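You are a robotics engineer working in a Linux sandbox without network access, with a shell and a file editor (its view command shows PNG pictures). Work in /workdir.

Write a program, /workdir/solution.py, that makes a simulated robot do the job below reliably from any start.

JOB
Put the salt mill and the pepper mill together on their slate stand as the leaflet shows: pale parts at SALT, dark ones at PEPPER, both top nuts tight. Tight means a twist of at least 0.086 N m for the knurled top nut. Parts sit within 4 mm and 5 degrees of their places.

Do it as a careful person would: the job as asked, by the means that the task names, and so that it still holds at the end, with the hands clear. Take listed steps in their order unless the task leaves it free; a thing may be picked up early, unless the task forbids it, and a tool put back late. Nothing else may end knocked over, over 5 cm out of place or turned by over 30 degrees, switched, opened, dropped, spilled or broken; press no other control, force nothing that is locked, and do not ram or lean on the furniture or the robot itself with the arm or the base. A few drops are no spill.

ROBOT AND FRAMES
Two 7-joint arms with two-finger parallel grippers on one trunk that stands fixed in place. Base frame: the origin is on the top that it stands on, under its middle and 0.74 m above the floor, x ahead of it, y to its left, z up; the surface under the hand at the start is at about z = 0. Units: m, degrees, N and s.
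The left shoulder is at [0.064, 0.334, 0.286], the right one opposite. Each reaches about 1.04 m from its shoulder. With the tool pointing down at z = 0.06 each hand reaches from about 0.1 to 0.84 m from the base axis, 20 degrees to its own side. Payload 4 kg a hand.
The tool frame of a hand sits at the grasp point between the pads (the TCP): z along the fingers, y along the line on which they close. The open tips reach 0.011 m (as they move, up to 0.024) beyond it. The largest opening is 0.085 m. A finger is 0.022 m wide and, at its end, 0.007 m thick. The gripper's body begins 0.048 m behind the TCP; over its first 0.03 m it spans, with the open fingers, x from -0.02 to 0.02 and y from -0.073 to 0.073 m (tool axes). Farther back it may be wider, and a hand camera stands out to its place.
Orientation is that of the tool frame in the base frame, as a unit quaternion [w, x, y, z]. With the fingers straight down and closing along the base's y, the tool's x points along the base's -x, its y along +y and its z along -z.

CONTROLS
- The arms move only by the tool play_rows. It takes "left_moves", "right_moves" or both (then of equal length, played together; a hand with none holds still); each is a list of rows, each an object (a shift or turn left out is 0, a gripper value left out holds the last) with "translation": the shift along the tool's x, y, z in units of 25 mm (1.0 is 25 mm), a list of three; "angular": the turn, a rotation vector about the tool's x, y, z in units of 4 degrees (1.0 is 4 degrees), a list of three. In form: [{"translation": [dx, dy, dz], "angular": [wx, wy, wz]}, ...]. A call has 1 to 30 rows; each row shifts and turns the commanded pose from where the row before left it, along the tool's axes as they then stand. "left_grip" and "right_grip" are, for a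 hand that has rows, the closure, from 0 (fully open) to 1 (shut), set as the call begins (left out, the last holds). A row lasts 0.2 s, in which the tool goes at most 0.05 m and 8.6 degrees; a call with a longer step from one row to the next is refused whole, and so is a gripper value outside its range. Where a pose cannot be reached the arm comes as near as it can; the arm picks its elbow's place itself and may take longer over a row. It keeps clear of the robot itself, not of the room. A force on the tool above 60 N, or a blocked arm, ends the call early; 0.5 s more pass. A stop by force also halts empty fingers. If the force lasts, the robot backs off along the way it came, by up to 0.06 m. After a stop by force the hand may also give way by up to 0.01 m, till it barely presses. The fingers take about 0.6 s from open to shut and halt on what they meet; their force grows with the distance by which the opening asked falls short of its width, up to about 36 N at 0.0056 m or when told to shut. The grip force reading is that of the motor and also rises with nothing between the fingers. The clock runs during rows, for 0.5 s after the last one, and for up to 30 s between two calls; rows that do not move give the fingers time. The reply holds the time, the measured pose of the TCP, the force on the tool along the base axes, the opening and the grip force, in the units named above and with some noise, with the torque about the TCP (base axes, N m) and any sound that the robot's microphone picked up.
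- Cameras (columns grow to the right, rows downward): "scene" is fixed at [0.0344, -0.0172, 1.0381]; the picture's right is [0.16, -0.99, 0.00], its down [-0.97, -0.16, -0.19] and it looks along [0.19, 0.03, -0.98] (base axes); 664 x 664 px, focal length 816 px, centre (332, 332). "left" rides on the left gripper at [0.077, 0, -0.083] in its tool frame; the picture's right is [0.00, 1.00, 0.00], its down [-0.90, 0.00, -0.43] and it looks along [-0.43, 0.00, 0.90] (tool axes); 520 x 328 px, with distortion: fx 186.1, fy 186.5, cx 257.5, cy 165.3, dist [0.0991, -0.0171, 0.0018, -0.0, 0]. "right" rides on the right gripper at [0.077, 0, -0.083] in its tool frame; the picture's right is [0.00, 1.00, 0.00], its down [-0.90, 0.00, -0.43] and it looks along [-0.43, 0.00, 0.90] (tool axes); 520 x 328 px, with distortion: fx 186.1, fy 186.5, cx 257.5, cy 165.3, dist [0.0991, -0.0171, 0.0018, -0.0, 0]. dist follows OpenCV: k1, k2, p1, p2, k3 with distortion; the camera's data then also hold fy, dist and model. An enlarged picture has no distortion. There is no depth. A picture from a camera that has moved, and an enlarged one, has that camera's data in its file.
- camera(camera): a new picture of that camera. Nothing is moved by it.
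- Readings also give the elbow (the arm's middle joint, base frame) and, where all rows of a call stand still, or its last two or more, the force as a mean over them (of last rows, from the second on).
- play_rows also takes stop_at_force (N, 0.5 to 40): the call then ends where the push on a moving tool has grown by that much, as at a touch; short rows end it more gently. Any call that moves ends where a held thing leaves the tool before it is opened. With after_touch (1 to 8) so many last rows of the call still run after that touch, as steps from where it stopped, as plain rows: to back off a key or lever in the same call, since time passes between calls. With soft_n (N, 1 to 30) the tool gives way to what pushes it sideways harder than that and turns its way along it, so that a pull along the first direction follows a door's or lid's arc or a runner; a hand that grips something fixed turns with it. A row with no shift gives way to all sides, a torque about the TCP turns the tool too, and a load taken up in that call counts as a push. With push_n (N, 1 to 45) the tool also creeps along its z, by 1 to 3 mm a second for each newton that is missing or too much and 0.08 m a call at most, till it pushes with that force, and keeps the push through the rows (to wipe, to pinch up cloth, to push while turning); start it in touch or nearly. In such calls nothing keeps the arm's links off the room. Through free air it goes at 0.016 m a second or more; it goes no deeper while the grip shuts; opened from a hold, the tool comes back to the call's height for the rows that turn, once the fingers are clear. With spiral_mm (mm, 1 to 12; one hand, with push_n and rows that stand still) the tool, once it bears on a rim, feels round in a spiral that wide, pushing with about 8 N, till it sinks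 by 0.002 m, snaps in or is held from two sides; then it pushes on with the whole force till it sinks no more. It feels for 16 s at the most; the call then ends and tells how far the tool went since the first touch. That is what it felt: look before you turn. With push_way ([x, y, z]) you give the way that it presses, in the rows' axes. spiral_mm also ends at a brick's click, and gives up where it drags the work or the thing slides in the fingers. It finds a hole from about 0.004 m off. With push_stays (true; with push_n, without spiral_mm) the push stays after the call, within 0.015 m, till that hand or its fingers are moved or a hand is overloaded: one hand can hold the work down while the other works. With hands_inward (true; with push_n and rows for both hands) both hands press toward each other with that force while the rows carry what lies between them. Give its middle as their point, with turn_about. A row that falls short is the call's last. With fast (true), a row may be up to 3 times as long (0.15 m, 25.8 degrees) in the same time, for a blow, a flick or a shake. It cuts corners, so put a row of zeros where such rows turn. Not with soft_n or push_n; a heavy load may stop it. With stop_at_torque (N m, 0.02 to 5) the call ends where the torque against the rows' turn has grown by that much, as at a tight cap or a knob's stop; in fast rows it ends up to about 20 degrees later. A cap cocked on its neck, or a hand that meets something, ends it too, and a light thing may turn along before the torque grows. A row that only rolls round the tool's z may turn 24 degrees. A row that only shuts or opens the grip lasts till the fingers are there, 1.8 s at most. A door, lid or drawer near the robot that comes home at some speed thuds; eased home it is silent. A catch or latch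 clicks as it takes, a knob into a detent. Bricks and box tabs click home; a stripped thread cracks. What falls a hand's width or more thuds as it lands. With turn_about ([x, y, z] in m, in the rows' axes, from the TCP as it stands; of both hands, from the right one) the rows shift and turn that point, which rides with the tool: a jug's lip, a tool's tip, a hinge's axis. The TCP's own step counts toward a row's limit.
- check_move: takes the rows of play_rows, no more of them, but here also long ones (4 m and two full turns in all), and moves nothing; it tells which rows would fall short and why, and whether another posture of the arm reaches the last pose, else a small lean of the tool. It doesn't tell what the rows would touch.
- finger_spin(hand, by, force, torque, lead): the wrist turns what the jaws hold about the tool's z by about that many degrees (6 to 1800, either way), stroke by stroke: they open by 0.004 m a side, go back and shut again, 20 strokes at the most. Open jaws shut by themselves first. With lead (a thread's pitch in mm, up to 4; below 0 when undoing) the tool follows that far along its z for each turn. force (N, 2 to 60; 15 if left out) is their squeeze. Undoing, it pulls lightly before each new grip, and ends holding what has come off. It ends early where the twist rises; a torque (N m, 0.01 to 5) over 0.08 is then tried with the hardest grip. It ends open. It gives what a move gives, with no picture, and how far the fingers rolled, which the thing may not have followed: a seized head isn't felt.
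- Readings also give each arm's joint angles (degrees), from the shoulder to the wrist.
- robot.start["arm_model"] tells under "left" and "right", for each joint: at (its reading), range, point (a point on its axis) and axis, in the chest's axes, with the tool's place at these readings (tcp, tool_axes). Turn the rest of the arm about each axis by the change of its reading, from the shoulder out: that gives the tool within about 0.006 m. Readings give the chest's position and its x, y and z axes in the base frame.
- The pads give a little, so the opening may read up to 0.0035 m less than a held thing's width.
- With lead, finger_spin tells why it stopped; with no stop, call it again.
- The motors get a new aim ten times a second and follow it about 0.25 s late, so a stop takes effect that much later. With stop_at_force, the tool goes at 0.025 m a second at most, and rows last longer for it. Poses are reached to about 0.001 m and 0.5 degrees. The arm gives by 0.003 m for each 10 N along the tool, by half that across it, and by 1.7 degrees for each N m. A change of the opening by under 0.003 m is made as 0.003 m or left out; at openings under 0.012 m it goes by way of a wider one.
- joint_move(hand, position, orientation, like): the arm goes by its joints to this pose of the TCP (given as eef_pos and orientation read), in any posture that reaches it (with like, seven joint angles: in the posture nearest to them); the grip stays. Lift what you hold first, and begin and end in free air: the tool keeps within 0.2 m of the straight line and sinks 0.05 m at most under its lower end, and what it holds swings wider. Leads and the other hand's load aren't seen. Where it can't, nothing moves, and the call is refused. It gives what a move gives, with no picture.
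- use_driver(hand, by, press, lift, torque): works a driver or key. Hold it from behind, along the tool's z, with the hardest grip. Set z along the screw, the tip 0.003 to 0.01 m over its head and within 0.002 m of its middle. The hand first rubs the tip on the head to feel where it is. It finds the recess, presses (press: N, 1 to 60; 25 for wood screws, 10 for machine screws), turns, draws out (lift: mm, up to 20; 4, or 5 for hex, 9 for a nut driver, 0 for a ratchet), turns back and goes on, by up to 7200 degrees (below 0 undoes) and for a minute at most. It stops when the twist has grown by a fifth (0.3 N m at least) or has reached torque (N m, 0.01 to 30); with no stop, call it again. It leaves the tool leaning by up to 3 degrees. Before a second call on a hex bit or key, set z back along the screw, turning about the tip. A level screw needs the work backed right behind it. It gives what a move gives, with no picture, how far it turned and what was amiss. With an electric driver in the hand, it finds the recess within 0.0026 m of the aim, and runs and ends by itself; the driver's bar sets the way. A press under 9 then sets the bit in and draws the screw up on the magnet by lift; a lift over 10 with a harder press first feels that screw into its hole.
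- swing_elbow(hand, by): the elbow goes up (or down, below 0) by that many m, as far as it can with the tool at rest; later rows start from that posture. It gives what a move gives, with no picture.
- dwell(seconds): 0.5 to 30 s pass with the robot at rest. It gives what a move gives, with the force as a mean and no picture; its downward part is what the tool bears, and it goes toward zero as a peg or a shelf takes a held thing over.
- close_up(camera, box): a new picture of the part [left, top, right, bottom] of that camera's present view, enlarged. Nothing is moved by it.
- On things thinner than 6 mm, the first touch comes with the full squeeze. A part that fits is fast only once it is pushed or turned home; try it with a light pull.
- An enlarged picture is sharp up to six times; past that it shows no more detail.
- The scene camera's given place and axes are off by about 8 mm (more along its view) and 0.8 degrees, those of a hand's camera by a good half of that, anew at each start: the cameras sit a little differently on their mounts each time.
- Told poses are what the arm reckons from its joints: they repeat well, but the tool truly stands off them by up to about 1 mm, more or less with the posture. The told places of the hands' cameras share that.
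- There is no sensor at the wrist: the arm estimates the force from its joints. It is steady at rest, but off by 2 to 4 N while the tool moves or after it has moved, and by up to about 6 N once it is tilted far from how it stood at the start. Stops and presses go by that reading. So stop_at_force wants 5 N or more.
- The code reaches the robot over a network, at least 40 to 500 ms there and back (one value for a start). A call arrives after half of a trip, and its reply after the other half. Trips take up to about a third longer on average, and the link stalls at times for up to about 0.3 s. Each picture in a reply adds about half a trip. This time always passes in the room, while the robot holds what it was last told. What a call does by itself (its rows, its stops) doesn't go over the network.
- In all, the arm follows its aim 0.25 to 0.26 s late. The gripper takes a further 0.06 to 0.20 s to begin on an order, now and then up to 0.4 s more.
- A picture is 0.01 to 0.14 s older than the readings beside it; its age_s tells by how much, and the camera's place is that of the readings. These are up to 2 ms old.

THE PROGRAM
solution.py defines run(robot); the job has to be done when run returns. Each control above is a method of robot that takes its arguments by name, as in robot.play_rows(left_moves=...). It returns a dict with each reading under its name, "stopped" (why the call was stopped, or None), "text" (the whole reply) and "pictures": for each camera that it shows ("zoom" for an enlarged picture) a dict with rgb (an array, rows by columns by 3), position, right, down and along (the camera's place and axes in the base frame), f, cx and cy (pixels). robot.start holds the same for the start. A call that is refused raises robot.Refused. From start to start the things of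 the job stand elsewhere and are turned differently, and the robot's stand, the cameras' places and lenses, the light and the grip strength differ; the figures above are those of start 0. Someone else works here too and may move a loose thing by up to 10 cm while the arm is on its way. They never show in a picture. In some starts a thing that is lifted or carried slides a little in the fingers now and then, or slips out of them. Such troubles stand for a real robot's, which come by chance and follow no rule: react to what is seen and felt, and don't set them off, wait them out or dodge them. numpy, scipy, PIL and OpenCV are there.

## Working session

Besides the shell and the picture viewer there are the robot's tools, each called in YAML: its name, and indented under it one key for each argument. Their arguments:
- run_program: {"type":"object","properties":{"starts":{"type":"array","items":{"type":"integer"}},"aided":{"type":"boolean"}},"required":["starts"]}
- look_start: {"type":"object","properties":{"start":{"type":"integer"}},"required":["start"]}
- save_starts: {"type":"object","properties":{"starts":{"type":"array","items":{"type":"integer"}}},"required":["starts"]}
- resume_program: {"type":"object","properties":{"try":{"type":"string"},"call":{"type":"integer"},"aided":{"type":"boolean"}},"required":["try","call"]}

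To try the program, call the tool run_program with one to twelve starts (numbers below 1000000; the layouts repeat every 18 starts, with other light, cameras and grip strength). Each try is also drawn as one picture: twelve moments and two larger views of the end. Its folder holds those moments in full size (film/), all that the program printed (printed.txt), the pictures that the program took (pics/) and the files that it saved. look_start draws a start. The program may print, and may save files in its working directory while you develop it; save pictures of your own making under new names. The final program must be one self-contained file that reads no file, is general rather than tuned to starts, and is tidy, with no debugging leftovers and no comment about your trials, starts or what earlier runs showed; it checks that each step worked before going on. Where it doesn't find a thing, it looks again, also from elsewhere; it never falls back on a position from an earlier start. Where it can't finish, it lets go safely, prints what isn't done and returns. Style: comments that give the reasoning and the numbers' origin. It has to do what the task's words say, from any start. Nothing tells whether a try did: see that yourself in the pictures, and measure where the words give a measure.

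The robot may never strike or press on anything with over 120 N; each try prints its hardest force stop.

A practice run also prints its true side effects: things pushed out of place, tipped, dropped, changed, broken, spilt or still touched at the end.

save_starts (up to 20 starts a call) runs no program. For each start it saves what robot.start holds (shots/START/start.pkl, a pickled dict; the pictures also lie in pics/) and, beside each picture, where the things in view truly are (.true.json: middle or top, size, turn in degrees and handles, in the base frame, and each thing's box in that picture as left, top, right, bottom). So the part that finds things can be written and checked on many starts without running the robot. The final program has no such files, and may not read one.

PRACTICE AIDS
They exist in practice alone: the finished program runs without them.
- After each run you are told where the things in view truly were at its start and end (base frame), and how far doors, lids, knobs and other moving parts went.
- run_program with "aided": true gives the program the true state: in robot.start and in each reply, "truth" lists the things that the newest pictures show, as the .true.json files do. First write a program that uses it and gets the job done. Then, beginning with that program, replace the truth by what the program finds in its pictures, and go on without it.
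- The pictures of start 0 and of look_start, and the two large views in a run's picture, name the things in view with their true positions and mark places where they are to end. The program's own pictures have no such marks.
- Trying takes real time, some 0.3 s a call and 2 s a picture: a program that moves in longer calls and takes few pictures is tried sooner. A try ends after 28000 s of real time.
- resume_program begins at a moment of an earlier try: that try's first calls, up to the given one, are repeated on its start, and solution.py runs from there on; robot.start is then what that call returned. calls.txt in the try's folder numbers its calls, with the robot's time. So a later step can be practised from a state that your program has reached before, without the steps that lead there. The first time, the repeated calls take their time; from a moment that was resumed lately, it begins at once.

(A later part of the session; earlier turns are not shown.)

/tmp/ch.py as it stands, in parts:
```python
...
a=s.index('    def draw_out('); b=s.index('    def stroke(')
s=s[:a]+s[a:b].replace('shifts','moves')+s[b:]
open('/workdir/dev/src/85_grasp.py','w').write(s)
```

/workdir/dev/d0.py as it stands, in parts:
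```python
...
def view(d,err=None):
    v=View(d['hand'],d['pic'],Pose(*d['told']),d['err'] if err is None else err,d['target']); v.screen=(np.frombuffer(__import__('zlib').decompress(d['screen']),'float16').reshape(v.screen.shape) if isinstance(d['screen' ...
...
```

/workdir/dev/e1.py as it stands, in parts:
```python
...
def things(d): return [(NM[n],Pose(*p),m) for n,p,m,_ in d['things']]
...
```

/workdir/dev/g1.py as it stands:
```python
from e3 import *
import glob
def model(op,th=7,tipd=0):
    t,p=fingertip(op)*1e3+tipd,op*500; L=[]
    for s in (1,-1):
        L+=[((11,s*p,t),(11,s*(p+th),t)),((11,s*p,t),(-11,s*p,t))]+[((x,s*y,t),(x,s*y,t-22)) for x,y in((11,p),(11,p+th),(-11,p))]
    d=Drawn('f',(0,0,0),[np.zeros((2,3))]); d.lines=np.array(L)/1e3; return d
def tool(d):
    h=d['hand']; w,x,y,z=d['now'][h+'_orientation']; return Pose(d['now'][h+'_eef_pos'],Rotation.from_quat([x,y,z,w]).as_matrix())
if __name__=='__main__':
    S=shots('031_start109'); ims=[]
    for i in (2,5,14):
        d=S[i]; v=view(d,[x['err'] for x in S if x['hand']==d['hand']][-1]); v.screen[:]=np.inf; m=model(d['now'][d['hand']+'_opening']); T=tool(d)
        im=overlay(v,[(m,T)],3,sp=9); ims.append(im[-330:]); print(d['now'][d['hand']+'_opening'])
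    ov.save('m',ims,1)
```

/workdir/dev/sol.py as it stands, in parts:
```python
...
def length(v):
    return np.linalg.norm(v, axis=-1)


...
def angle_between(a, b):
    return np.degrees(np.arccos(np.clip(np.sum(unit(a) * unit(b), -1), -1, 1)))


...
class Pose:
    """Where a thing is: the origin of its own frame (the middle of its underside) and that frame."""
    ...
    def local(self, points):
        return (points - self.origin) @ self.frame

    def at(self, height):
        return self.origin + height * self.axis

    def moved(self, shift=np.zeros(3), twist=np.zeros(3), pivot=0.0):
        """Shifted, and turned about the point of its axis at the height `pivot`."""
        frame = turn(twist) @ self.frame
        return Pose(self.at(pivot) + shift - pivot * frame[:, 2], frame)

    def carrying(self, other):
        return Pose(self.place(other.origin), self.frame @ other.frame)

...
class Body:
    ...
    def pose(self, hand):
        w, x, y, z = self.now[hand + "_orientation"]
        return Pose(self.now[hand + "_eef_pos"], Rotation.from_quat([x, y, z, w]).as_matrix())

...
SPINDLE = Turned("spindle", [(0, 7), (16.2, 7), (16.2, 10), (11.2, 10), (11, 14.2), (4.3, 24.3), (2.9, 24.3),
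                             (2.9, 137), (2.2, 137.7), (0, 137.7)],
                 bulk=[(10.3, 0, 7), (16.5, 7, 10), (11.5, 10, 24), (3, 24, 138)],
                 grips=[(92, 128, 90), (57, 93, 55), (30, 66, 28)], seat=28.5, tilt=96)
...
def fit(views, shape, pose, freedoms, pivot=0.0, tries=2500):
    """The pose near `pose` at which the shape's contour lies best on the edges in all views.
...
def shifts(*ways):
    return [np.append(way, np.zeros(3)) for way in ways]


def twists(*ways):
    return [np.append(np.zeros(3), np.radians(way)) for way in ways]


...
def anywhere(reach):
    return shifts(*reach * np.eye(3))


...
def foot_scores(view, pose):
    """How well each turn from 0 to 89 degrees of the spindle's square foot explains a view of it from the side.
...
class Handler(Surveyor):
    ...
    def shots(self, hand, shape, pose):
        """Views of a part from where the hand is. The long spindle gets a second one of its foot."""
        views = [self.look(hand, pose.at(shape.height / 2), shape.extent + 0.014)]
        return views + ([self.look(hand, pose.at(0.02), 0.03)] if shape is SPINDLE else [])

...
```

View /workdir/v/m.png

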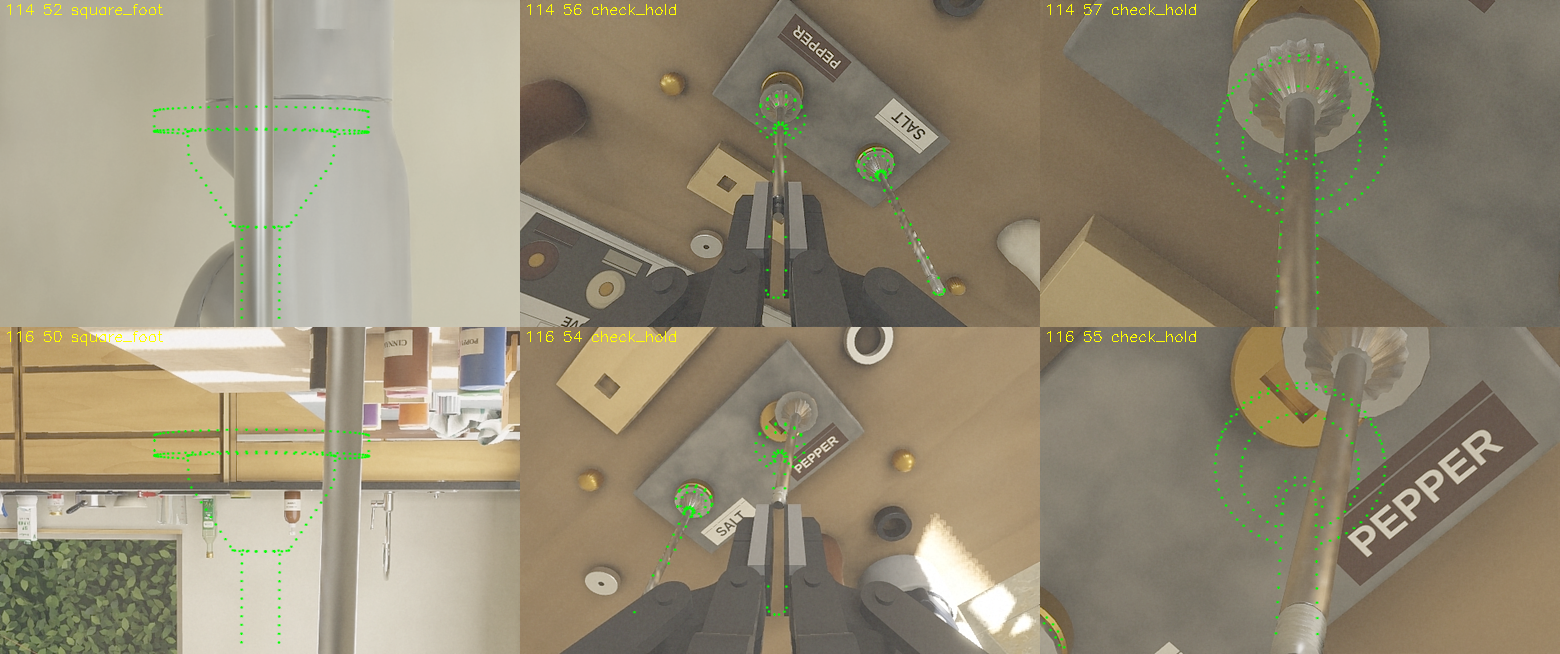

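```bash
cd /workdir/dev; export OMP_NUM_THREADS=1; cat > h1.py <<'EOF'
from g1 import *
import glob
def trial(S,i):
    d=S[i]; T=tool(d); hold=Pose(*d['grasp'][2]); shape=NM[d['grasp'][0]]; pose=T.carrying(hold); across=T.frame[:,1]
    views=[view(d),view(S[i+1])]
    pivot, ahead = pose.local(T.origin)[2], np.cross(across, pose.axis)
    out=[fit(views, shape, pose, shifts(0.003 * ahead, 0.001 * across) + twists(3 * across, ahead), pivot)]
    for s in (0,0.016,0.032):
        out.append(fit(views, shape, pose.moved(-s*pose.axis), shifts(0.008 * ahead, 0.001 * across, 0.01 * pose.axis)+ twists(15 * across, 2 * ahead), pivot+s, 8000))
    return ' | '.join(f"{m:.2f} z{(pose.local(p.origin)[2])*1e3:.0f} a{angle_between(p.axis,pose.axis):.0f}" for p,m,_ in out)
for run in sorted(glob.glob('/workdir/runs/03[13]_*'))[int(sys.argv[1])::2]:
    run=run.split('/')[-1]; S=shots(run)
    for i,d in enumerate(S[:-1]):
        if d['tag']=='check_hold' and S[i+1]['tag']=='check_hold' and d['grasp'][0]=='spindle' and S[i-1]['tag']!='check_hold': print(run,i,trial(S,i),flush=True)
EOF
(python3 h1.py 0 > /tmp/a.txt 2>&1 & python3 h1.py 1 > /tmp/b.txt 2>&1; wait); cat /tmp/a.txt /tmp/b.txt; grep -h "held\|grasp" ../runs/02[3459]*/notes.txt ../runs/03[13]*/notes.txt | python3 -c "
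import sys,re
g=''
for l in sys.stdin:
    if l.startswith('grasp'): g=l.strip(); continue
    if not l.startswith('  held'): continue
    m=re.findall(r'\] ([0-9.]+)',l)
    if len(m)==2 and (float(m[1])>float(m[0])+0.06 or float(m[0])<0.55): print(g[6:30],l.strip())
" | cut -c1-150
```

```text
031_start102 41 0.86 z0 a0 | 0.86 z-1 a1 | 0.84 z-2 a2 | 0.52 z-27 a3
031_start102 52 0.87 z0 a0 | 0.87 z-1 a0 | 0.83 z-2 a3 | 0.61 z-11 a3
031_start107 41 0.80 z0 a0 | 0.81 z0 a0 | 0.77 z-2 a4 | 0.42 z-36 a5
031_start107 52 0.82 z0 a1 | 0.83 z-1 a1 | 0.83 z-1 a1 | 0.55 z-17 a4
031_start109 67 0.79 z0 a0 | 0.78 z1 a0 | 0.76 z-1 a3 | 0.39 z-38 a4
033_start111 41 0.81 z0 a0 | 0.81 z-0 a0 | 0.76 z-3 a5 | 0.49 z-23 a4
033_start111 52 0.82 z0 a2 | 0.83 z0 a0 | 0.82 z-2 a1 | 0.46 z-34 a1
033_start113 43 0.49 z0 a2 | 0.91 z-16 a0 | 0.91 z-16 a0 | 0.91 z-17 a1
033_start113 48 0.90 z0 a0 | 0.89 z-0 a1 | 0.90 z-1 a0 | 0.47 z-34 a2
033_start113 59 0.86 z0 a0 | 0.87 z-1 a0 | 0.84 z-4 a5 | 0.40 z-38 a1
033_start115 41 0.84 z0 a0 | 0.83 z0 a0 | 0.81 z-1 a2 | 0.45 z-35 a2
033_start115 52 0.89 z0 a0 | 0.88 z-1 a1 | 0.87 z-1 a1 | 0.57 z-20 a4
031_start106 42 0.80 z0 a0 | 0.81 z-0 a0 | 0.79 z-1 a2 | 0.41 z-24 a3
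031_start106 53 0.79 z0 a0 | 0.80 z-0 a0 | 0.76 z-3 a4 | 0.68 z-8 a2
031_start108 44 0.83 z0 a1 | 0.83 z-2 a1 | 0.81 z-4 a4 | 0.59 z-25 a2
031_start108 55 0.71 z0 a1 | 0.73 z-0 a1 | 0.64 z-3 a7 | 0.25 z-33 a13
031_start110 41 0.81 z0 a0 | 0.80 z-0 a0 | 0.81 z-1 a1 | 0.55 z-28 a4
031_start110 54 0.44 z0 a3 | 0.85 z-18 a0 | 0.85 z-18 a0 | 0.84 z-19 a2
031_start110 59 0.85 z0 a2 | 0.85 z-0 a2 | 0.85 z-0 a1 | 0.55 z-17 a0
033_start112 41 0.84 z0 a1 | 0.84 z-0 a1 | 0.83 z-0 a1 | 0.58 z-21 a6
033_start112 52 0.83 z0 a0 | 0.84 z-1 a1 | 0.83 z-1 a2 | 0.53 z-29 a6
033_start114 43 0.83 z0 a0 | 0.83 z-1 a1 | 0.82 z-3 a2 | 0.59 z-26 a4
033_start114 56 0.35 z0 a3 | 0.59 z3 a9 | 0.87 z-35 a0 | 0.87 z-35 a0
033_start114 87 0.86 z0 a0 | 0.85 z-0 a0 | 0.81 z-3 a4 | 0.53 z-21 a2
033_start116 41 0.83 z0 a0 | 0.84 z-2 a1 | 0.84 z-2 a2 | 0.44 z-34 a2
033_start116 54 0.18 z0 a3 | 0.31 z-10 a7 | 0.32 z-14 a9 | 0.29 z-28 a7
033_start116 118 0.82 z0 a0 | 0.83 z-0 a0 | 0.83 z-0 a1 | 0.14 z-36 a9
head left -10 None False held [0.05, 0.12, 0.01] [-0.1, 0.11] 0.56 [-1.72, -0.01, 1.11] [0.09, -0.39] 0.71
top nut right 0 None Fal held [0.19, -0.1, -0.0] [-0.06, -0.61] 0.77 [-0.47, -0.16, 0.41] [0.01, -3.06] 0.84
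barrel right -10 None Fa held [-0.31, 0.24, -0.06] [-0.19, -0.2] 0.63 [-1.15, 0.28, 2.34] [-0.4, 0.7] 0.7
spindle right 0 None Fal held [4.41, 0.58, -0.03] [-0.55, 1.32] 0.39 [-0.32, 0.32, 17.23] [-0.13, 0.05] 0.83
barrel right -80 None Fa held [-0.45, -0.19, -2.53] [0.03, -0.41] 0.57 [-1.11, 0.28, 0.53] [-0.03, 1.09] 0.66
spindle left 0 None Fals held [4.02, -0.83, -0.03] [0.37, 1.14] 0.42 [0.31, -0.41, 13.58] [0.21, -0.17] 0.72
spindle left 0 None Fals held [0.24, -0.18, -0.0] [-0.0, -0.04] 0.43 [0.22, -0.18, 0.08] [0.0, -0.01] 0.43
barrel right -45 None Fa held [0.41, -0.06, 0.41] [-0.06, 0.41] 0.78 [0.62, -0.15, -0.09] [0.0, 0.2] 0.85
head right -10 None Fals held [0.36, -0.03, 0.06] [-0.2, -0.28] 0.86 [0.91, -0.05, -0.33] [-0.21, -0.2] 0.92
head left -45 None True  held [-1.05, -0.56, -1.05] [0.05, -0.2] 0.08 [-12.73, 0.69, 1.15] [-0.38, -6.27] 0.16
head left 0 None False 2 held [0.72, 0.3, -0.01] [-0.1, 1.95] 0.65 [-2.15, 0.41, 0.38] [-0.9, -9.5] 0.74
head left 0 None False 2 held [-0.63, 0.21, -0.15] [-0.13, -2.47] 0.62 [-0.15, -0.06, -1.03] [-0.27, -2.49] 0.74
head right -20 None Fals held [-1.15, -0.02, -0.45] [-0.1, -2.84] 0.75 [-3.81, -0.08, -1.68] [0.36, -13.86] 0.85
head right 0 None False  held [0.43, 0.12, -0.0] [0.04, 0.7] 0.55 [-0.51, 0.12, 5.66] [0.24, 7.09] 0.8
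top nut left 0 None Fals held [-0.14, 0.06, -0.0] [-0.02, -0.46] 0.56 [-1.25, -0.03, 1.32] [0.09, -2.59] 0.65
top nut left 0 None Fals held [-0.55, 0.01, 0.0] [-0.04, -0.35] 0.49 [-0.92, 0.01, 0.31] [-0.12, -1.67] 0.5
top nut left 0 None Fals held [-0.27, -0.09, -0.0] [0.05, -0.3] 0.42 [-0.93, -0.06, 0.52] [0.11, -2.11] 0.41
spindle left -50 None Fa held [-0.19, -0.34, -0.23] [-0.07, -0.85] 0.49 [2.02, 3.37, -8.0] [-1.52, -3.78] 0.29
barrel left -10 None Fal held [-0.29, 0.27, -0.05] [-0.17, -0.07] 0.77 [-0.58, 0.28, 1.75] [-0.16, 0.92] 0.87
head left 0 None False 2 held [-0.08, -0.64, -0.01] [0.85, -1.28] 0.61 [-0.73, 0.09, 1.55] [0.05, 0.03] 0.94
head left 0 None False 2 held [-0.5, -0.06, -0.0] [0.03, -0.45] 0.8 [-0.92, -0.03, 0.93] [-0.03, 0.46] 0.91
top nut left 0 None Fals held [-0.15, 0.04, -0.0] [-0.0, -0.8] 0.89 [-1.31, -0.07, 0.77] [0.11, -5.99] 0.97
top nut left 0 None Fals held [-0.09, -0.0, -0.0] [-0.02, -0.83] 0.76 [-1.43, -0.03, 2.56] [0.14, 0.72] 0.94
top nut left 0 None Fals held [0.32, -0.29, -0.0] [0.18, 0.16] 0.86 [-1.74, -0.09, 1.24] [-0.13, -5.44] 0.98
barrel left 0 None False held [0.28, 0.13, -0.0] [-0.07, 0.38] 0.77 [0.1, 0.14, 1.32] [0.0, 1.18] 0.86
top nut left 0 None Fals held [-0.45, 0.02, -0.01] [-0.01, -1.2] 0.9 [-1.22, 0.07, 0.94] [-0.21, -2.1] 0.98
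head right 0 None False  held [-0.43, -0.05, -0.0] [0.3, 0.59] 0.81 [-0.06, -0.01, -0.78] [0.19, 0.03] 0.93
top nut right 0 None Fal held [-0.75, 0.05, -0.01] [-0.02, -1.19] 0.91 [-1.13, 0.07, -0.62] [-0.17, -8.46] 0.99
head right 0 None False  held [-0.56, -0.22, 0.0] [0.07, 0.47] 0.83 [-0.26, -0.14, -0.74] [-0.01, -0.21] 0.93
barrel left -45 None Fal held [-0.11, 0.02, -0.11] [-0.12, 0.2] 0.82 [0.54, -0.01, -0.71] [-0.06, 0.69] 0.94
top nut left 0 None Fals held [-1.14, -0.16, -0.0] [0.07, -0.0] 0.92 [0.04, -0.12, -0.12] [-0.03, 8.46] 0.99
head left -10 None False held [-0.91, -0.25, -0.16] [0.18, 0.14] 0.82 [-1.96, -0.23, 0.48] [0.16, -0.3] 0.88
spindle right 0 None Fal held [3.08, 0.45, -0.03] [-0.13, 1.28] 0.31 [-22.71, -2.07, -0.21] [1.0, -11.4] 0.36
grinding ring left 35 No held [-1.06, 0.54, 0.75] [-0.06, -0.16] 0.79 [0.85, 0.37, -1.77] [-0.14, 0.43] 0.92
barrel left -50 None Fal held [-1.46, 0.01, -1.78] [0.63, -1.54] 0.31 [-4.21, 0.6, 2.84] [-0.11, -4.07] 0.87
head right 0 None False  held [0.21, -0.23, -0.01] [0.24, 1.21] 0.76 [0.45, -0.26, -1.19] [0.5, -0.15] 0.95
top nut left 0 None Fals held [1.54, -0.62, -0.0] [0.17, 0.55] 0.32 [-2.26, 0.22, 1.72] [-0.3, -9.61] 0.91
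drive plate right -10 No held [-1.54, -0.25, -0.32] [0.03, -3.12] 0.71 [-1.1, -0.11, -1.44] [0.83, -11.77] 0.92
head right 0 None False  held [-0.12, -0.29, -0.01] [-0.5, 1.49] 0.72 [0.26, -0.7, -1.2] [0.05, 0.34] 0.89
head left -20 None False held [-0.51, -0.47, -0.19] [0.29, -0.54] 0.76 [-1.88, 0.07, 2.2] [-0.27, 0.63] 0.89
top nut left 0 None Fals held [0.08, -0.36, -0.0] [0.07, -0.26] 0.83 [-0.35, -0.36, 1.47] [0.3, 3.63] 0.95
head left 0 None False 2 held [-1.13, -0.03, 0.0] [0.2, -0.44] 0.77 [-1.59, 0.47, 0.97] [-0.48, 0.45] 0.84
top nut left 0 None Fals held [-0.48, 0.16, -0.0] [-0.03, -0.86] 0.92 [-1.16, 0.19, -1.02] [-0.1, -13.57] 0.99
spindle right 0 None Fal held [7.1, -0.4, -0.09] [-0.05, 2.63] 0.44 [1.53, -0.33, 17.78] [0.22, -0.04] 0.85
top nut left 0 None Fals held [0.58, 0.06, 0.0] [-0.03, 0.08] 0.83 [-0.13, -0.05, 1.14] [0.08, 0.39] 0.9
top nut right 0 None Fal held [-0.28, -0.42, -0.0] [0.19, -1.09] 0.78 [-1.43, -0.32, 2.03] [0.31, -0.25] 0.86
barrel right -10 None Fa held [-1.28, 0.25, -0.23] [-0.01, -0.5] 0.7 [-1.68, 0.32, 1.48] [-0.12, -0.26] 0.77
head right 0 None False  held [0.52, 0.24, -0.0] [0.03, -0.29] 0.82 [0.03, 0.21, 0.5] [0.02, -0.24] 0.89
barrel left -10 None Fal held [0.42, -0.3, 0.07] [0.12, 0.52] 0.82 [0.05, -0.24, 1.1] [0.11, 1.12] 0.88
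spindle left 0 None Fals held [5.41, -0.45, -0.06] [0.53, 1.61] 0.49 [0.8, -0.11, 15.97] [0.14, 0.06] 0.91
barrel right -10 None Fa held [3.69, 0.64, 0.51] [-0.05, 3.08] 0.61 [3.25, 0.65, 3.19] [-0.16, 5.3] 0.86
barrel right -20 None Fa held [-0.4, -0.21, -0.15] [0.28, -0.16] 0.86 [-1.08, -0.26, 1.19] [0.32, -0.17] 0.94
head left -10 None False held [-0.64, 0.05, -0.11] [0.21, -0.04] 0.7 [-1.85, 0.26, 0.7] [-0.14, -0.37] 0.81
top nut left 0 None Fals held [0.36, 0.21, -0.0] [-0.05, -0.96] 0.84 [-0.34, 0.14, 1.27] [-0.13, -0.14] 0.93
spindle left 0 None Fals held [7.8, -0.74, -0.16] [0.64, 3.05] 0.35 [17.09, -0.74, -2.64] [0.64, 9.33] 0.59
top nut left 0 None Fals held [-1.57, -0.19, -0.0] [0.05, -0.37] 0.66 [1.17, -0.2, -1.25] [0.28, 12.66] 0.99
top nut right 0 None Fal held [-0.01, 0.2, -0.0] [-0.09, -0.3] 0.81 [-0.15, 0.23, 1.09] [-0.37, 4.34] 0.93
barrel left -10 None Fal held [-0.1, 0.05, -0.02] [0.08, 0.05] 0.72 [-0.56, 0.07, 2.05] [0.25, 1.05] 0.82
barrel right -10 None Fa held [-1.72, 0.17, -0.32] [-0.1, -1.0] 0.7 [-2.2, 0.23, 1.55] [-0.21, -0.81] 0.78
head left -20 None False held [0.22, -0.09, 0.08] [0.17, 0.15] 0.68 [-1.44, -0.08, 1.09] [0.24, -0.47] 0.84
top nut left 0 None Fals held [-0.02, 0.21, -0.0] [-0.04, -1.0] 0.8 [-0.62, 0.14, 1.16] [-0.26, 0.4] 0.88
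spindle right 0 None Fal held [-7.41, 0.77, -0.13] [0.1, -2.86] 0.18 [-17.04, 4.23, 10.14] [-2.2, -6.54] 0.31
top nut right 0 None Fal held [-0.28, 0.16, 0.0] [-0.12, -0.33] 0.8 [-1.16, -0.02, 0.18] [0.01, -6.43] 0.89
```

```bash
cd /workdir/runs; cat 02[3459]*/notes.txt 03[13]*/notes.txt | python3 -c "
import sys,re
L=sys.stdin.read().split('\n'); g=''
for i,l in enumerate(L):
    if l.startswith('grasp'): g=l.strip()
    if not l.startswith('  held'): continue
    m=re.findall(r'\] ([0-9.]+)',l); a=[eval(x) for x in re.findall(r'\[.*?\]',l)]
    if len(m)==2 and float(m[1])>float(m[0])+0.06 and abs(a[3][1])>4.5:
        n=[]
        for k in L[i+1:]:
            if k.startswith(('  held','grasp','DONE','TROUBLE')): break
            if k.startswith('  down'): n.append(re.findall(r'\] (-?[0-9.]+)',k)[0])
            if k.startswith('  spin'): n.append('s'+k.split(' [')[0].split()[-1])
        print(g[6:22],m,a[3][1],n,k[:50])
"
```

```text
head left -45 No ['0.08', '0.16'] -6.27 [] TROUBLE 1949.7 the head lies askew in the fingers
head left 0 None ['0.65', '0.74'] -9.5 ['58.11', '57.91', '47.92', '47.8', '47.81', '47.71', '47.81']   held [-0.66, 0.21, -0.12] [-0.22, -1.68] 0.69 [-
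head right -20 N ['0.75', '0.85'] -13.86 ['57.72', '57.92', '57.74', '57.72', '57.62', '57.83', '57.82']   held [-0.08, 0.17, -0.06] [0.14, -1.02] 0.56 [-0
head right 0 Non ['0.55', '0.8'] 7.09 ['12.28', '12.28', '12.21', '12.08', '12.08', '12.12', '11.98']   held [0.09, 0.01, -0.02] [0.13, 1.16] 0.77 [0.92
top nut left 0 N ['0.89', '0.97'] -5.99 ['-0.74', 's900.0', 's850.0', 's424.0', 's11.0'] DONE top nut salt 1249.0
top nut left 0 N ['0.86', '0.98'] -5.44 ['-1.17', 's900.0', 's900.0', 's374.0', 's2.0'] DONE top nut pepper 1701.7
top nut right 0  ['0.91', '0.99'] -8.46 ['1.53', 's691.0'] grasp top nut right 0 None False 26.77
top nut left 0 N ['0.92', '0.99'] 8.46 ['-1.09', 's900.0', 's0.0'] grasp top nut right 0 None False 26.77
top nut left 0 N ['0.32', '0.91'] -9.61 ['-1.18', 's860.0', 's41.0'] grasp top nut right 0 None False 26.77
drive plate righ ['0.71', '0.92'] -11.77 ['68.98'] TROUBLE 1016.9 play_rows was refused: row 1 steps 
top nut left 0 N ['0.92', '0.99'] -13.57 ['1.83', 's450.0'] grasp top nut left 0 None False 26.77
barrel right -10 ['0.61', '0.86'] 5.3 ['-0.44'] DONE barrel salt 718.0
spindle left 0 N ['0.35', '0.59'] 9.33 [] TROUBLE 360.4 the arm fell short
top nut left 0 N ['0.66', '0.99'] 12.66 ['-0.69', 's636.0'] grasp top nut left 0 None False 26.77
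spindle right 0  ['0.18', '0.31'] -6.54 [] TROUBLE 405.3 the spindle lies askew in the finger
top nut right 0  ['0.8', '0.89'] -6.43 ['-0.5', 's900.0', 's810.0', 's450.0', 's20.0'] DONE top nut pepper 1953.7
```

```bash
cd /workdir/runs; for p in "8.46\] 0.99" "9.61\] 0.91" "13.57\] 0.99" "12.66\] 0.99"; do grep -n -B3 -A12 -- "$p" 02[3459]*/notes.txt 03[13]*/notes.txt | cut -c1-210 | sed 's/\/notes.txt//'; echo; done | head -90
```

```text
025_start30-139-grasp top nut right 0 None False 26.77
025_start30-140-pick top nut right [-0.89, 0.54, -0.12] 0.88 1.0
025_start30-141-  grip 20.0 20.0 [0.27, 0.02, 0.15]
025_start30:142:  held [-0.75, 0.05, -0.01] [-0.02, -1.19] 0.91 [-1.13, 0.07, -0.62] [-0.17, -8.46] 0.99
025_start30-143-  tip [-0.32, 0.45, -0.0] 0.8 [0.28, -0.33, 117.15]
025_start30-144-  down [0.0, 0.0] 1.53 [-0.6, 0.5, 0.9] True
025_start30-145-  spin the grip shut on nothing 691.0 [-0.2, 7.67, 10.9] 17.7
025_start30-146-inspect top nut [-0.43, 0.02, 3.6] 0.9 1.0 [(2, 0.92), (4, 0.88), (11, 0.82)]
025_start30-147-grasp top nut right 0 None False 26.77
025_start30-148-pick top nut right [-0.05, -0.37, 0.0] 0.97 1.0
025_start30-149-  grip 19.6 20.0 [0.29, 0.16, 0.44]
025_start30-150-  spin None 890.0 [-0.46, -0.65, -3.4] 1.0
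025_start30-151-  spin the twist at the wrist rose to the torque asked for 553.0 [0.14, -0.35, -5.8] -1.4
025_start30-152-  spin the twist at the wrist rose to the torque asked for 2.0 [-0.26, 0.75, -5.0] -0.6
025_start30-153-inspect top nut [-0.71, -0.53, -1.92] 0.78 1.0 [(1, 0.8), (6, 0.77)]
025_start30-154-  home? [-0.88, -0.58, -1.93] 0.0
--
029_start2-194-grasp top nut left 0 None False 27.27
029_start2-195-pick top nut left [0.08, -0.15, 0.0] 0.93 1.0
029_start2-196-  grip 19.9 20.0 [0.24, -0.06, 0.91]
029_start2:197:  held [-1.14, -0.16, -0.0] [0.07, -0.0] 0.92 [0.04, -0.12, -0.12] [-0.03, 8.46] 0.99
029_start2-198-  tip [0.14, -0.7, -0.0] 0.92 [1.86, -0.35, 116.65]
029_start2-199-  down [0.0, 0.0] -1.09 [0.2, 0.9, 6.9] False
029_start2-200-  spin None 900.0 [0.51, -8.65, 7.62] 13.37
029_start2-201-  spin the grip shut on nothing 0.0 [-0.39, 0.45, 12.62] 18.37
029_start2-202-inspect top nut [0.81, -0.28, 1.8] 0.89 1.0 [(1, 0.91), (4, 0.86), (20, 0.84)]
029_start2-203-grasp top nut right 0 None False 26.77
029_start2-204-pick top nut right [-1.61, 0.26, 0.0] 0.86 1.0
029_start2-205-  grip 19.6 20.0 [0.09, -0.28, -0.07]
029_start2-206-  spin None 900.0 [0.39, -0.11, -2.2] 0.03
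029_start2-207-  spin the twist at the wrist rose to the torque asked for 419.0 [0.09, 0.59, -3.6] -1.37
029_start2-208-  spin the twist at the wrist rose to the torque asked for 2.0 [-0.21, 0.39, -2.4] -0.17
029_start2-209-inspect top nut [-0.11, -0.22, -0.63] 0.88 1.0 [(2, 0.9), (17, 0.8), (10, 0.8)]

029_start8-219-grasp top nut left 0 None False 26.77
029_start8-220-pick top nut left [0.01, 0.46, 0.68] 0.95 1.0
029_start8-221-  grip 19.7 20.0 [0.29, -0.2, 0.26]
029_start8:222:  held [1.54, -0.62, -0.0] [0.17, 0.55] 0.32 [-2.26, 0.22, 1.72] [-0.3, -9.61] 0.91
029_start8-223-  tip [0.21, 0.52, -0.0] 0.85 [1.21, 0.87, 117.44]
029_start8-224-  down [0.0, 0.0] -1.18 [-0.2, -0.8, 2.8] False
029_start8-225-  spin None 860.0 [4.92, 5.21, 3.7] 10.31
029_start8-226-  spin the grip shut on nothing 41.0 [0.22, -0.29, 10.9] 17.51
029_start8-227-inspect top nut [0.25, 0.63, 2.77] 0.86 1.0 [(2, 0.88), (5, 0.87), (22, 0.81)]
029_start8-228-grasp top nut right 0 None False 26.77
029_start8-229-pick top nut right [-1.42, -0.97, 0.0] 0.94 1.0
029_start8-230-  grip 19.7 20.0 [-0.02, -0.16, 0.06]
029_start8-231-  spin None 870.0 [0.13, 0.07, -2.3] -0.38
029_start8-232-  spin the twist at the wrist rose to the torque asked for 399.0 [-0.27, 0.77, -2.5] -0.58
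029_start8-233-  spin the twist at the wrist rose to the torque asked for 48.0 [-0.77, -0.33, -2.0] -0.08
029_start8-234-inspect top nut [0.24, 0.65, 0.47] 0.89 1.0 [(2, 0.91), (7, 0.89), (16, 0.85)]

031_start108-139-grasp top nut left 0 None False 26.77
031_start108-140-pick top nut left [-0.22, -0.45, 0.86] 0.95 1.0
031_start108-141-  grip 19.6 20.0 [-0.45, 0.05, 0.2]
031_start108:142:  held [-0.48, 0.16, -0.0] [-0.03, -0.86] 0.92 [-1.16, 0.19, -1.02] [-0.1, -13.57] 0.99
031_start108-143-  tip [0.61, 0.72, -0.0] 0.82 [-0.63, 0.24, 117.11]
031_start108-144-  down [0.0, 0.0] 1.83 [-1.3, 0.7, 0.7] True
031_start108-145-  spin the grip shut on nothing 450.0 [4.51, 6.48, 11.51] 17.95
031_start108-146-inspect top nut [0.39, -0.91, 4.62] 0.81 1.0 [(3, 0.83), (22, 0.81), (14, 0.8)]
031_start108-147-grasp top nut left 0 None False 26.77
031_start108-148-pick top nut left [-0.41, 0.32, 0.0] 0.87 1.0
031_start108-149-  grip 19.6 20.0 [-0.18, -0.11, -0.05]
031_start108-150-  held [-0.74, 0.24, -0.01] [-0.02, -1.51] 0.98 [-1.18, 0.18, 0.66] [-0.09, -1.28] 0.99
031_start108-151-  tip [0.0, 0.0, 0.0] 0.0 [-0.63, 0.24, 117.11]
031_start108-152-  down [0.0, 0.0] 5.54 [-0.6, -1.7, -3.4] True
031_start108-153-  down [1.16, -0.3] 5.84 [-0.4, -0.3, -3.7] True
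031_start108-154-  down [-1.16, 0.3] 5.94 [-1.9, -0.6, -2.1] True

033_start114-174-grasp top nut left 0 None False 27.27
033_start114-175-pick top nut left [-0.16, 0.4, 0.0] 0.93 1.0
033_start114-176-  grip 20.0 20.0 [-0.55, -0.1, 1.05]
033_start114:177:  held [-1.57, -0.19, -0.0] [0.05, -0.37] 0.66 [1.17, -0.2, -1.25] [0.28, 12.66] 0.99
033_start114-178-  tip [0.09, -0.43, -0.0] 0.86 [-0.94, -0.59, 117.0]
033_start114-179-  down [0.0, 0.0] -0.69 [-0.3, -0.3, 6.3] False
033_start114-180-  spin the grip shut on nothing 636.0 [-6.91, -6.31, 12.09] 17.18
033_start114-181-inspect top nut [0.26, 0.15, 3.71] 0.89 1.0 [(2, 0.91), (3, 0.89), (19, 0.89)]
033_start114-182-grasp top nut left 0 None False 26.77
033_start114-183-pick top nut left [-0.14, 0.08, 0.0] 0.93 1.0
033_start114-184-  grip 20.0 20.0 [0.01, -0.22, 0.12]
033_start114-185-  spin None 900.0 [1.67, 1.38, -2.3] 1.78
033_start114-186-  spin the twist at the wrist rose to the torque asked for 643.0 [0.77, 0.98, -4.4] -0.32
033_start114-187-  spin the twist at the wrist rose to the torque asked for 8.0 [-0.53, -0.12, -4.3] -0.22
033_start114-188-inspect top nut [-0.32, 0.2, -0.54] 0.91 1.0 [(2, 0.93), (5, 0.9), (20, 0.9)]
033_start114-189-  home? [-0.38, -0.06, -0.54] 0.0
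```

```bash
cd /workdir/dev; export OMP_NUM_THREADS=1; cat > h2.py <<'EOF'
from g1 import *
import glob
def trial(S,i):
    d=S[i]; T=tool(d); hold=Pose(*d['grasp'][2]); shape=NM[d['grasp'][0]]; pose=T.carrying(hold); across=T.frame[:,1]
    views=[view(d)]
    pivot, ahead = pose.local(T.origin)[2], np.cross(across, pose.axis)
    out=[fit(views, shape, pose, shifts(0.003 * ahead, 0.001 * across) + twists(3 * across, ahead), pivot)]
    out.append(fit(views, shape, pose, shifts(0.008 * ahead, 0.001 * across, 0.01 * pose.axis)+ twists(2 * across, ahead), pivot, 8000))
    out.append(fit(views, shape, pose, shifts(0.008 * ahead, 0.001 * across, 0.01 * pose.axis)+ twists(15 * across, 2 * ahead), pivot, 8000))
    if out[2][1]>out[0][1]+0.06 and angle_between(out[2][0].axis,pose.axis)>3:
        print(run,i,shape.name,' | '.join(f"{m:.2f} x{(p.at(pivot)-pose.at(pivot))@ahead*1e3:.1f} z{(p.at(pivot)-pose.at(pivot))@pose.axis*1e3:.1f} a{angle_between(p.axis,pose.axis):.0f}" for p,m,_ in out),flush=True)
for run in sorted(glob.glob('/workdir/runs/03[13]_*')+glob.glob('/workdir/runs/02[3459]_*'))[int(sys.argv[1])::2]:
    run=run.split('/')[-1]; S=shots(run)
    for i,d in enumerate(S[:-1]):
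        if d['tag']=='check_hold' and d['grasp'][0]!='spindle': trial(S,i)
EOF
(timeout 570 python3 h2.py 0 > /tmp/a.txt 2>&1 & timeout 570 python3 h2.py 1 > /tmp/b.txt 2>&1; wait); cat /tmp/a.txt /tmp/b.txt | sort -k3
```

```text
029_start8 169 barrel 0.31 x1.6 z0.0 a2 | 0.87 x-1.3 z-5.1 a4 | 0.87 x-1.3 z-5.1 a4
033_start113 79 barrel 0.61 x1.5 z0.0 a3 | 0.60 x1.5 z-0.0 a3 | 0.86 x5.2 z-3.0 a5
031_start106 119 drive plate 0.71 x-0.0 z-0.0 a3 | 0.82 x-1.8 z2.2 a4 | 0.92 x-4.6 z0.6 a12
024_start24 260 head 0.15 x-1.0 z0.0 a0 | 0.26 x5.6 z-11.2 a0 | 0.26 x6.4 z-10.7 a7
024_start24 339 head 0.62 x0.0 z-0.0 a2 | 0.72 x2.8 z-7.9 a0 | 0.85 x3.4 z-5.8 a7
024_start24 293 head 0.75 x0.2 z-0.0 a2 | 0.79 x0.3 z-0.8 a1 | 0.85 x-1.7 z-0.7 a10
029_start8 257 top nut 0.32 x-1.3 z0.0 a1 | 0.91 x2.1 z-3.4 a0 | 0.91 x-2.3 z-2.1 a10
033_start114 192 top nut 0.66 x1.4 z0.0 a0 | 0.77 x4.4 z-4.3 a0 | 0.99 x5.1 z0.6 a13
024_start24 476 top nut 0.73 x0.6 z0.0 a0 | 0.73 x2.4 z-3.4 a0 | 0.82 x0.3 z-2.5 a4
033_start116 185 top nut 0.80 x0.1 z0.0 a0 | 0.86 x3.2 z-5.0 a0 | 0.89 x-1.8 z-0.3 a6
033_start114 204 top nut 0.81 x-0.1 z0.0 a0 | 0.83 x0.6 z-1.0 a0 | 0.93 x2.2 z-1.2 a4
031_start106 186 top nut 0.83 x-0.2 z0.0 a0 | 0.94 x0.7 z-1.2 a0 | 0.95 x2.0 z-1.5 a4
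025_start20 183 top nut 0.86 x-0.2 z-0.0 a0 | 0.97 x1.8 z-2.4 a0 | 0.98 x-0.8 z-1.4 a5
025_start18 128 top nut 0.89 x-0.2 z-0.0 a1 | 0.92 x1.4 z-2.1 a0 | 0.97 x-1.5 z-0.9 a6
023_start11 111 top nut 0.89 x0.6 z-0.0 a1 | 0.98 x2.2 z-1.9 a0 | 0.96 x0.5 z-1.4 a4
025_start34 128 top nut 0.90 x0.2 z0.0 a0 | 0.95 x1.4 z-1.5 a0 | 0.96 x-0.4 z-1.2 a4
023_start10 111 top nut 0.91 x-0.0 z0.0 a1 | 0.99 x1.2 z-1.5 a0 | 1.00 x2.4 z-1.8 a3
025_start30 127 top nut 0.91 x0.2 z0.0 a1 | 0.99 x1.6 z-1.5 a0 | 0.99 x-2.8 z0.3 a8
031_start108 145 top nut 0.92 x0.1 z-0.0 a1 | 0.95 x0.9 z-0.7 a0 | 0.99 x-5.2 z0.3 a14
029_start2 212 top nut 0.92 x1.1 z0.0 a0 | 0.95 x1.1 z0.1 a0 | 0.99 x4.1 z-0.2 a8
```

```bash
cd /workdir/dev; export OMP_NUM_THREADS=1; cat > h3.py <<'EOF'
from g1 import *
import glob
for run in sorted(glob.glob('/workdir/runs/03[13]_*')+glob.glob('/workdir/runs/02[459]_*'))[int(sys.argv[1])::2]:
    run=run.split('/')[-1]; S=shots(run); s=''
    for i,d in enumerate(S[:-1]):
        if d['tag']=='square_foot':
            p=[b for a,b,m in things(d) if a is SPINDLE and length(b.at(0.015)-d['target'])<1e-4][0]
            v=view(d); q,m,_=fit([v],SPINDLE,p,anywhere(0.006)); s+=f" {m:.2f}/{foot_scores(v,q).max():.2f}"+(' |' if S[i+1]['tag']!='square_foot' else '')
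    print(run[4:],s,flush=True)
EOF
(timeout 570 python3 h3.py 0 > /tmp/a.txt 2>&1 & timeout 570 python3 h3.py 1 > /tmp/b.txt 2>&1; wait); cat /tmp/a.txt /tmp/b.txt | cut -c1-200
```

```text
start20  0.19/0.19 0.40/0.10 0.38/0.40 0.49/0.05 | 0.74/0.59 0.78/0.76 | 0.71/0.59 0.78/0.68 |
start24  0.02/0.11 0.14/0.30 0.29/0.32 0.10/0.36 | 0.87/0.66 0.89/0.55 | 0.88/0.71 0.87/0.66 | 0.62/0.67 0.59/0.52 |
start27  0.63/0.60 0.73/0.58 | 0.72/0.55 0.72/0.65 |
start18  0.82/0.73 0.82/0.60 | 0.72/0.63 0.74/0.71 | 0.77/0.75 0.73/0.69 |
start24  0.85/0.62 0.88/0.76 | 0.85/0.71 0.86/0.73 |
start30  0.86/0.60 0.79/0.60 | 0.79/0.75 0.71/0.60 |
start1  0.75/0.62 0.86/0.76 | 0.85/0.77 0.83/0.77 |
start5  0.80/0.62 0.85/0.70 | 0.80/0.72 0.84/0.71 |
start102  0.77/0.71 0.76/0.50 | 0.70/0.67 0.76/0.71 |
start107  0.72/0.63 0.76/0.61 | 0.76/0.65 0.77/0.70 |
start109  0.71/0.65 0.77/0.68 |
start111  0.73/0.47 0.81/0.66 | 0.84/0.61 0.77/0.72 |
start113  0.02/0.24 0.02/0.17 0.08/0.18 0.12/0.20 | 0.76/0.62 0.75/0.58 | 0.79/0.71 0.74/0.61 |
start115  0.76/0.63 0.79/0.64 | 0.82/0.63 0.80/0.74 |
start21  0.80/0.67 0.79/0.68 | 0.83/0.70 0.77/0.76 |
start26  0.75/0.71 0.62/0.69 | 0.77/0.68 0.78/0.57 |
start30  0.87/0.67 0.80/0.60 | 0.82/0.77 0.71/0.62 |
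start20  0.73/0.54 0.79/0.76 | 0.71/0.56 0.72/0.64 |
start27  0.54/0.61 0.72/0.63 | 0.78/0.59 0.73/0.68 |
start34  0.90/0.65 0.83/0.64 | 0.84/0.45 0.90/0.69 |
start2  0.72/0.66 0.77/0.79 | 0.78/0.78 0.81/0.66 |
start8  0.82/0.65 0.81/0.69 | 0.55/0.27 0.42/0.20 0.17/0.17 0.41/0.27 | 0.82/0.74 0.77/0.56 |
start106  0.82/0.61 0.82/0.44 0.68/0.20 | 0.76/0.61 0.84/0.65 |
start108  0.78/0.58 0.83/0.58 | 0.69/0.63 0.76/0.78 |
start110  0.70/0.62 0.76/0.71 | 0.20/0.28 0.56/0.06 0.25/0.25 0.49/0.37 | 0.72/0.53 0.75/0.69 |
start112  0.82/0.59 0.85/0.63 | 0.82/0.69 0.75/0.65 |
start114  0.79/0.67 0.83/0.37 0.86/0.21 0.86/0.62 | 0.20/0.19 0.00/0.03 0.00/0.03 0.17/0.16 | 0.87/0.68 0.90/0.72 |
start116  0.80/0.62 0.81/0.73 | 0.45/0.48 0.33/0.32 0.21/0.44 0.43/0.25 | 0.84/0.59 0.85/0.75 |
```

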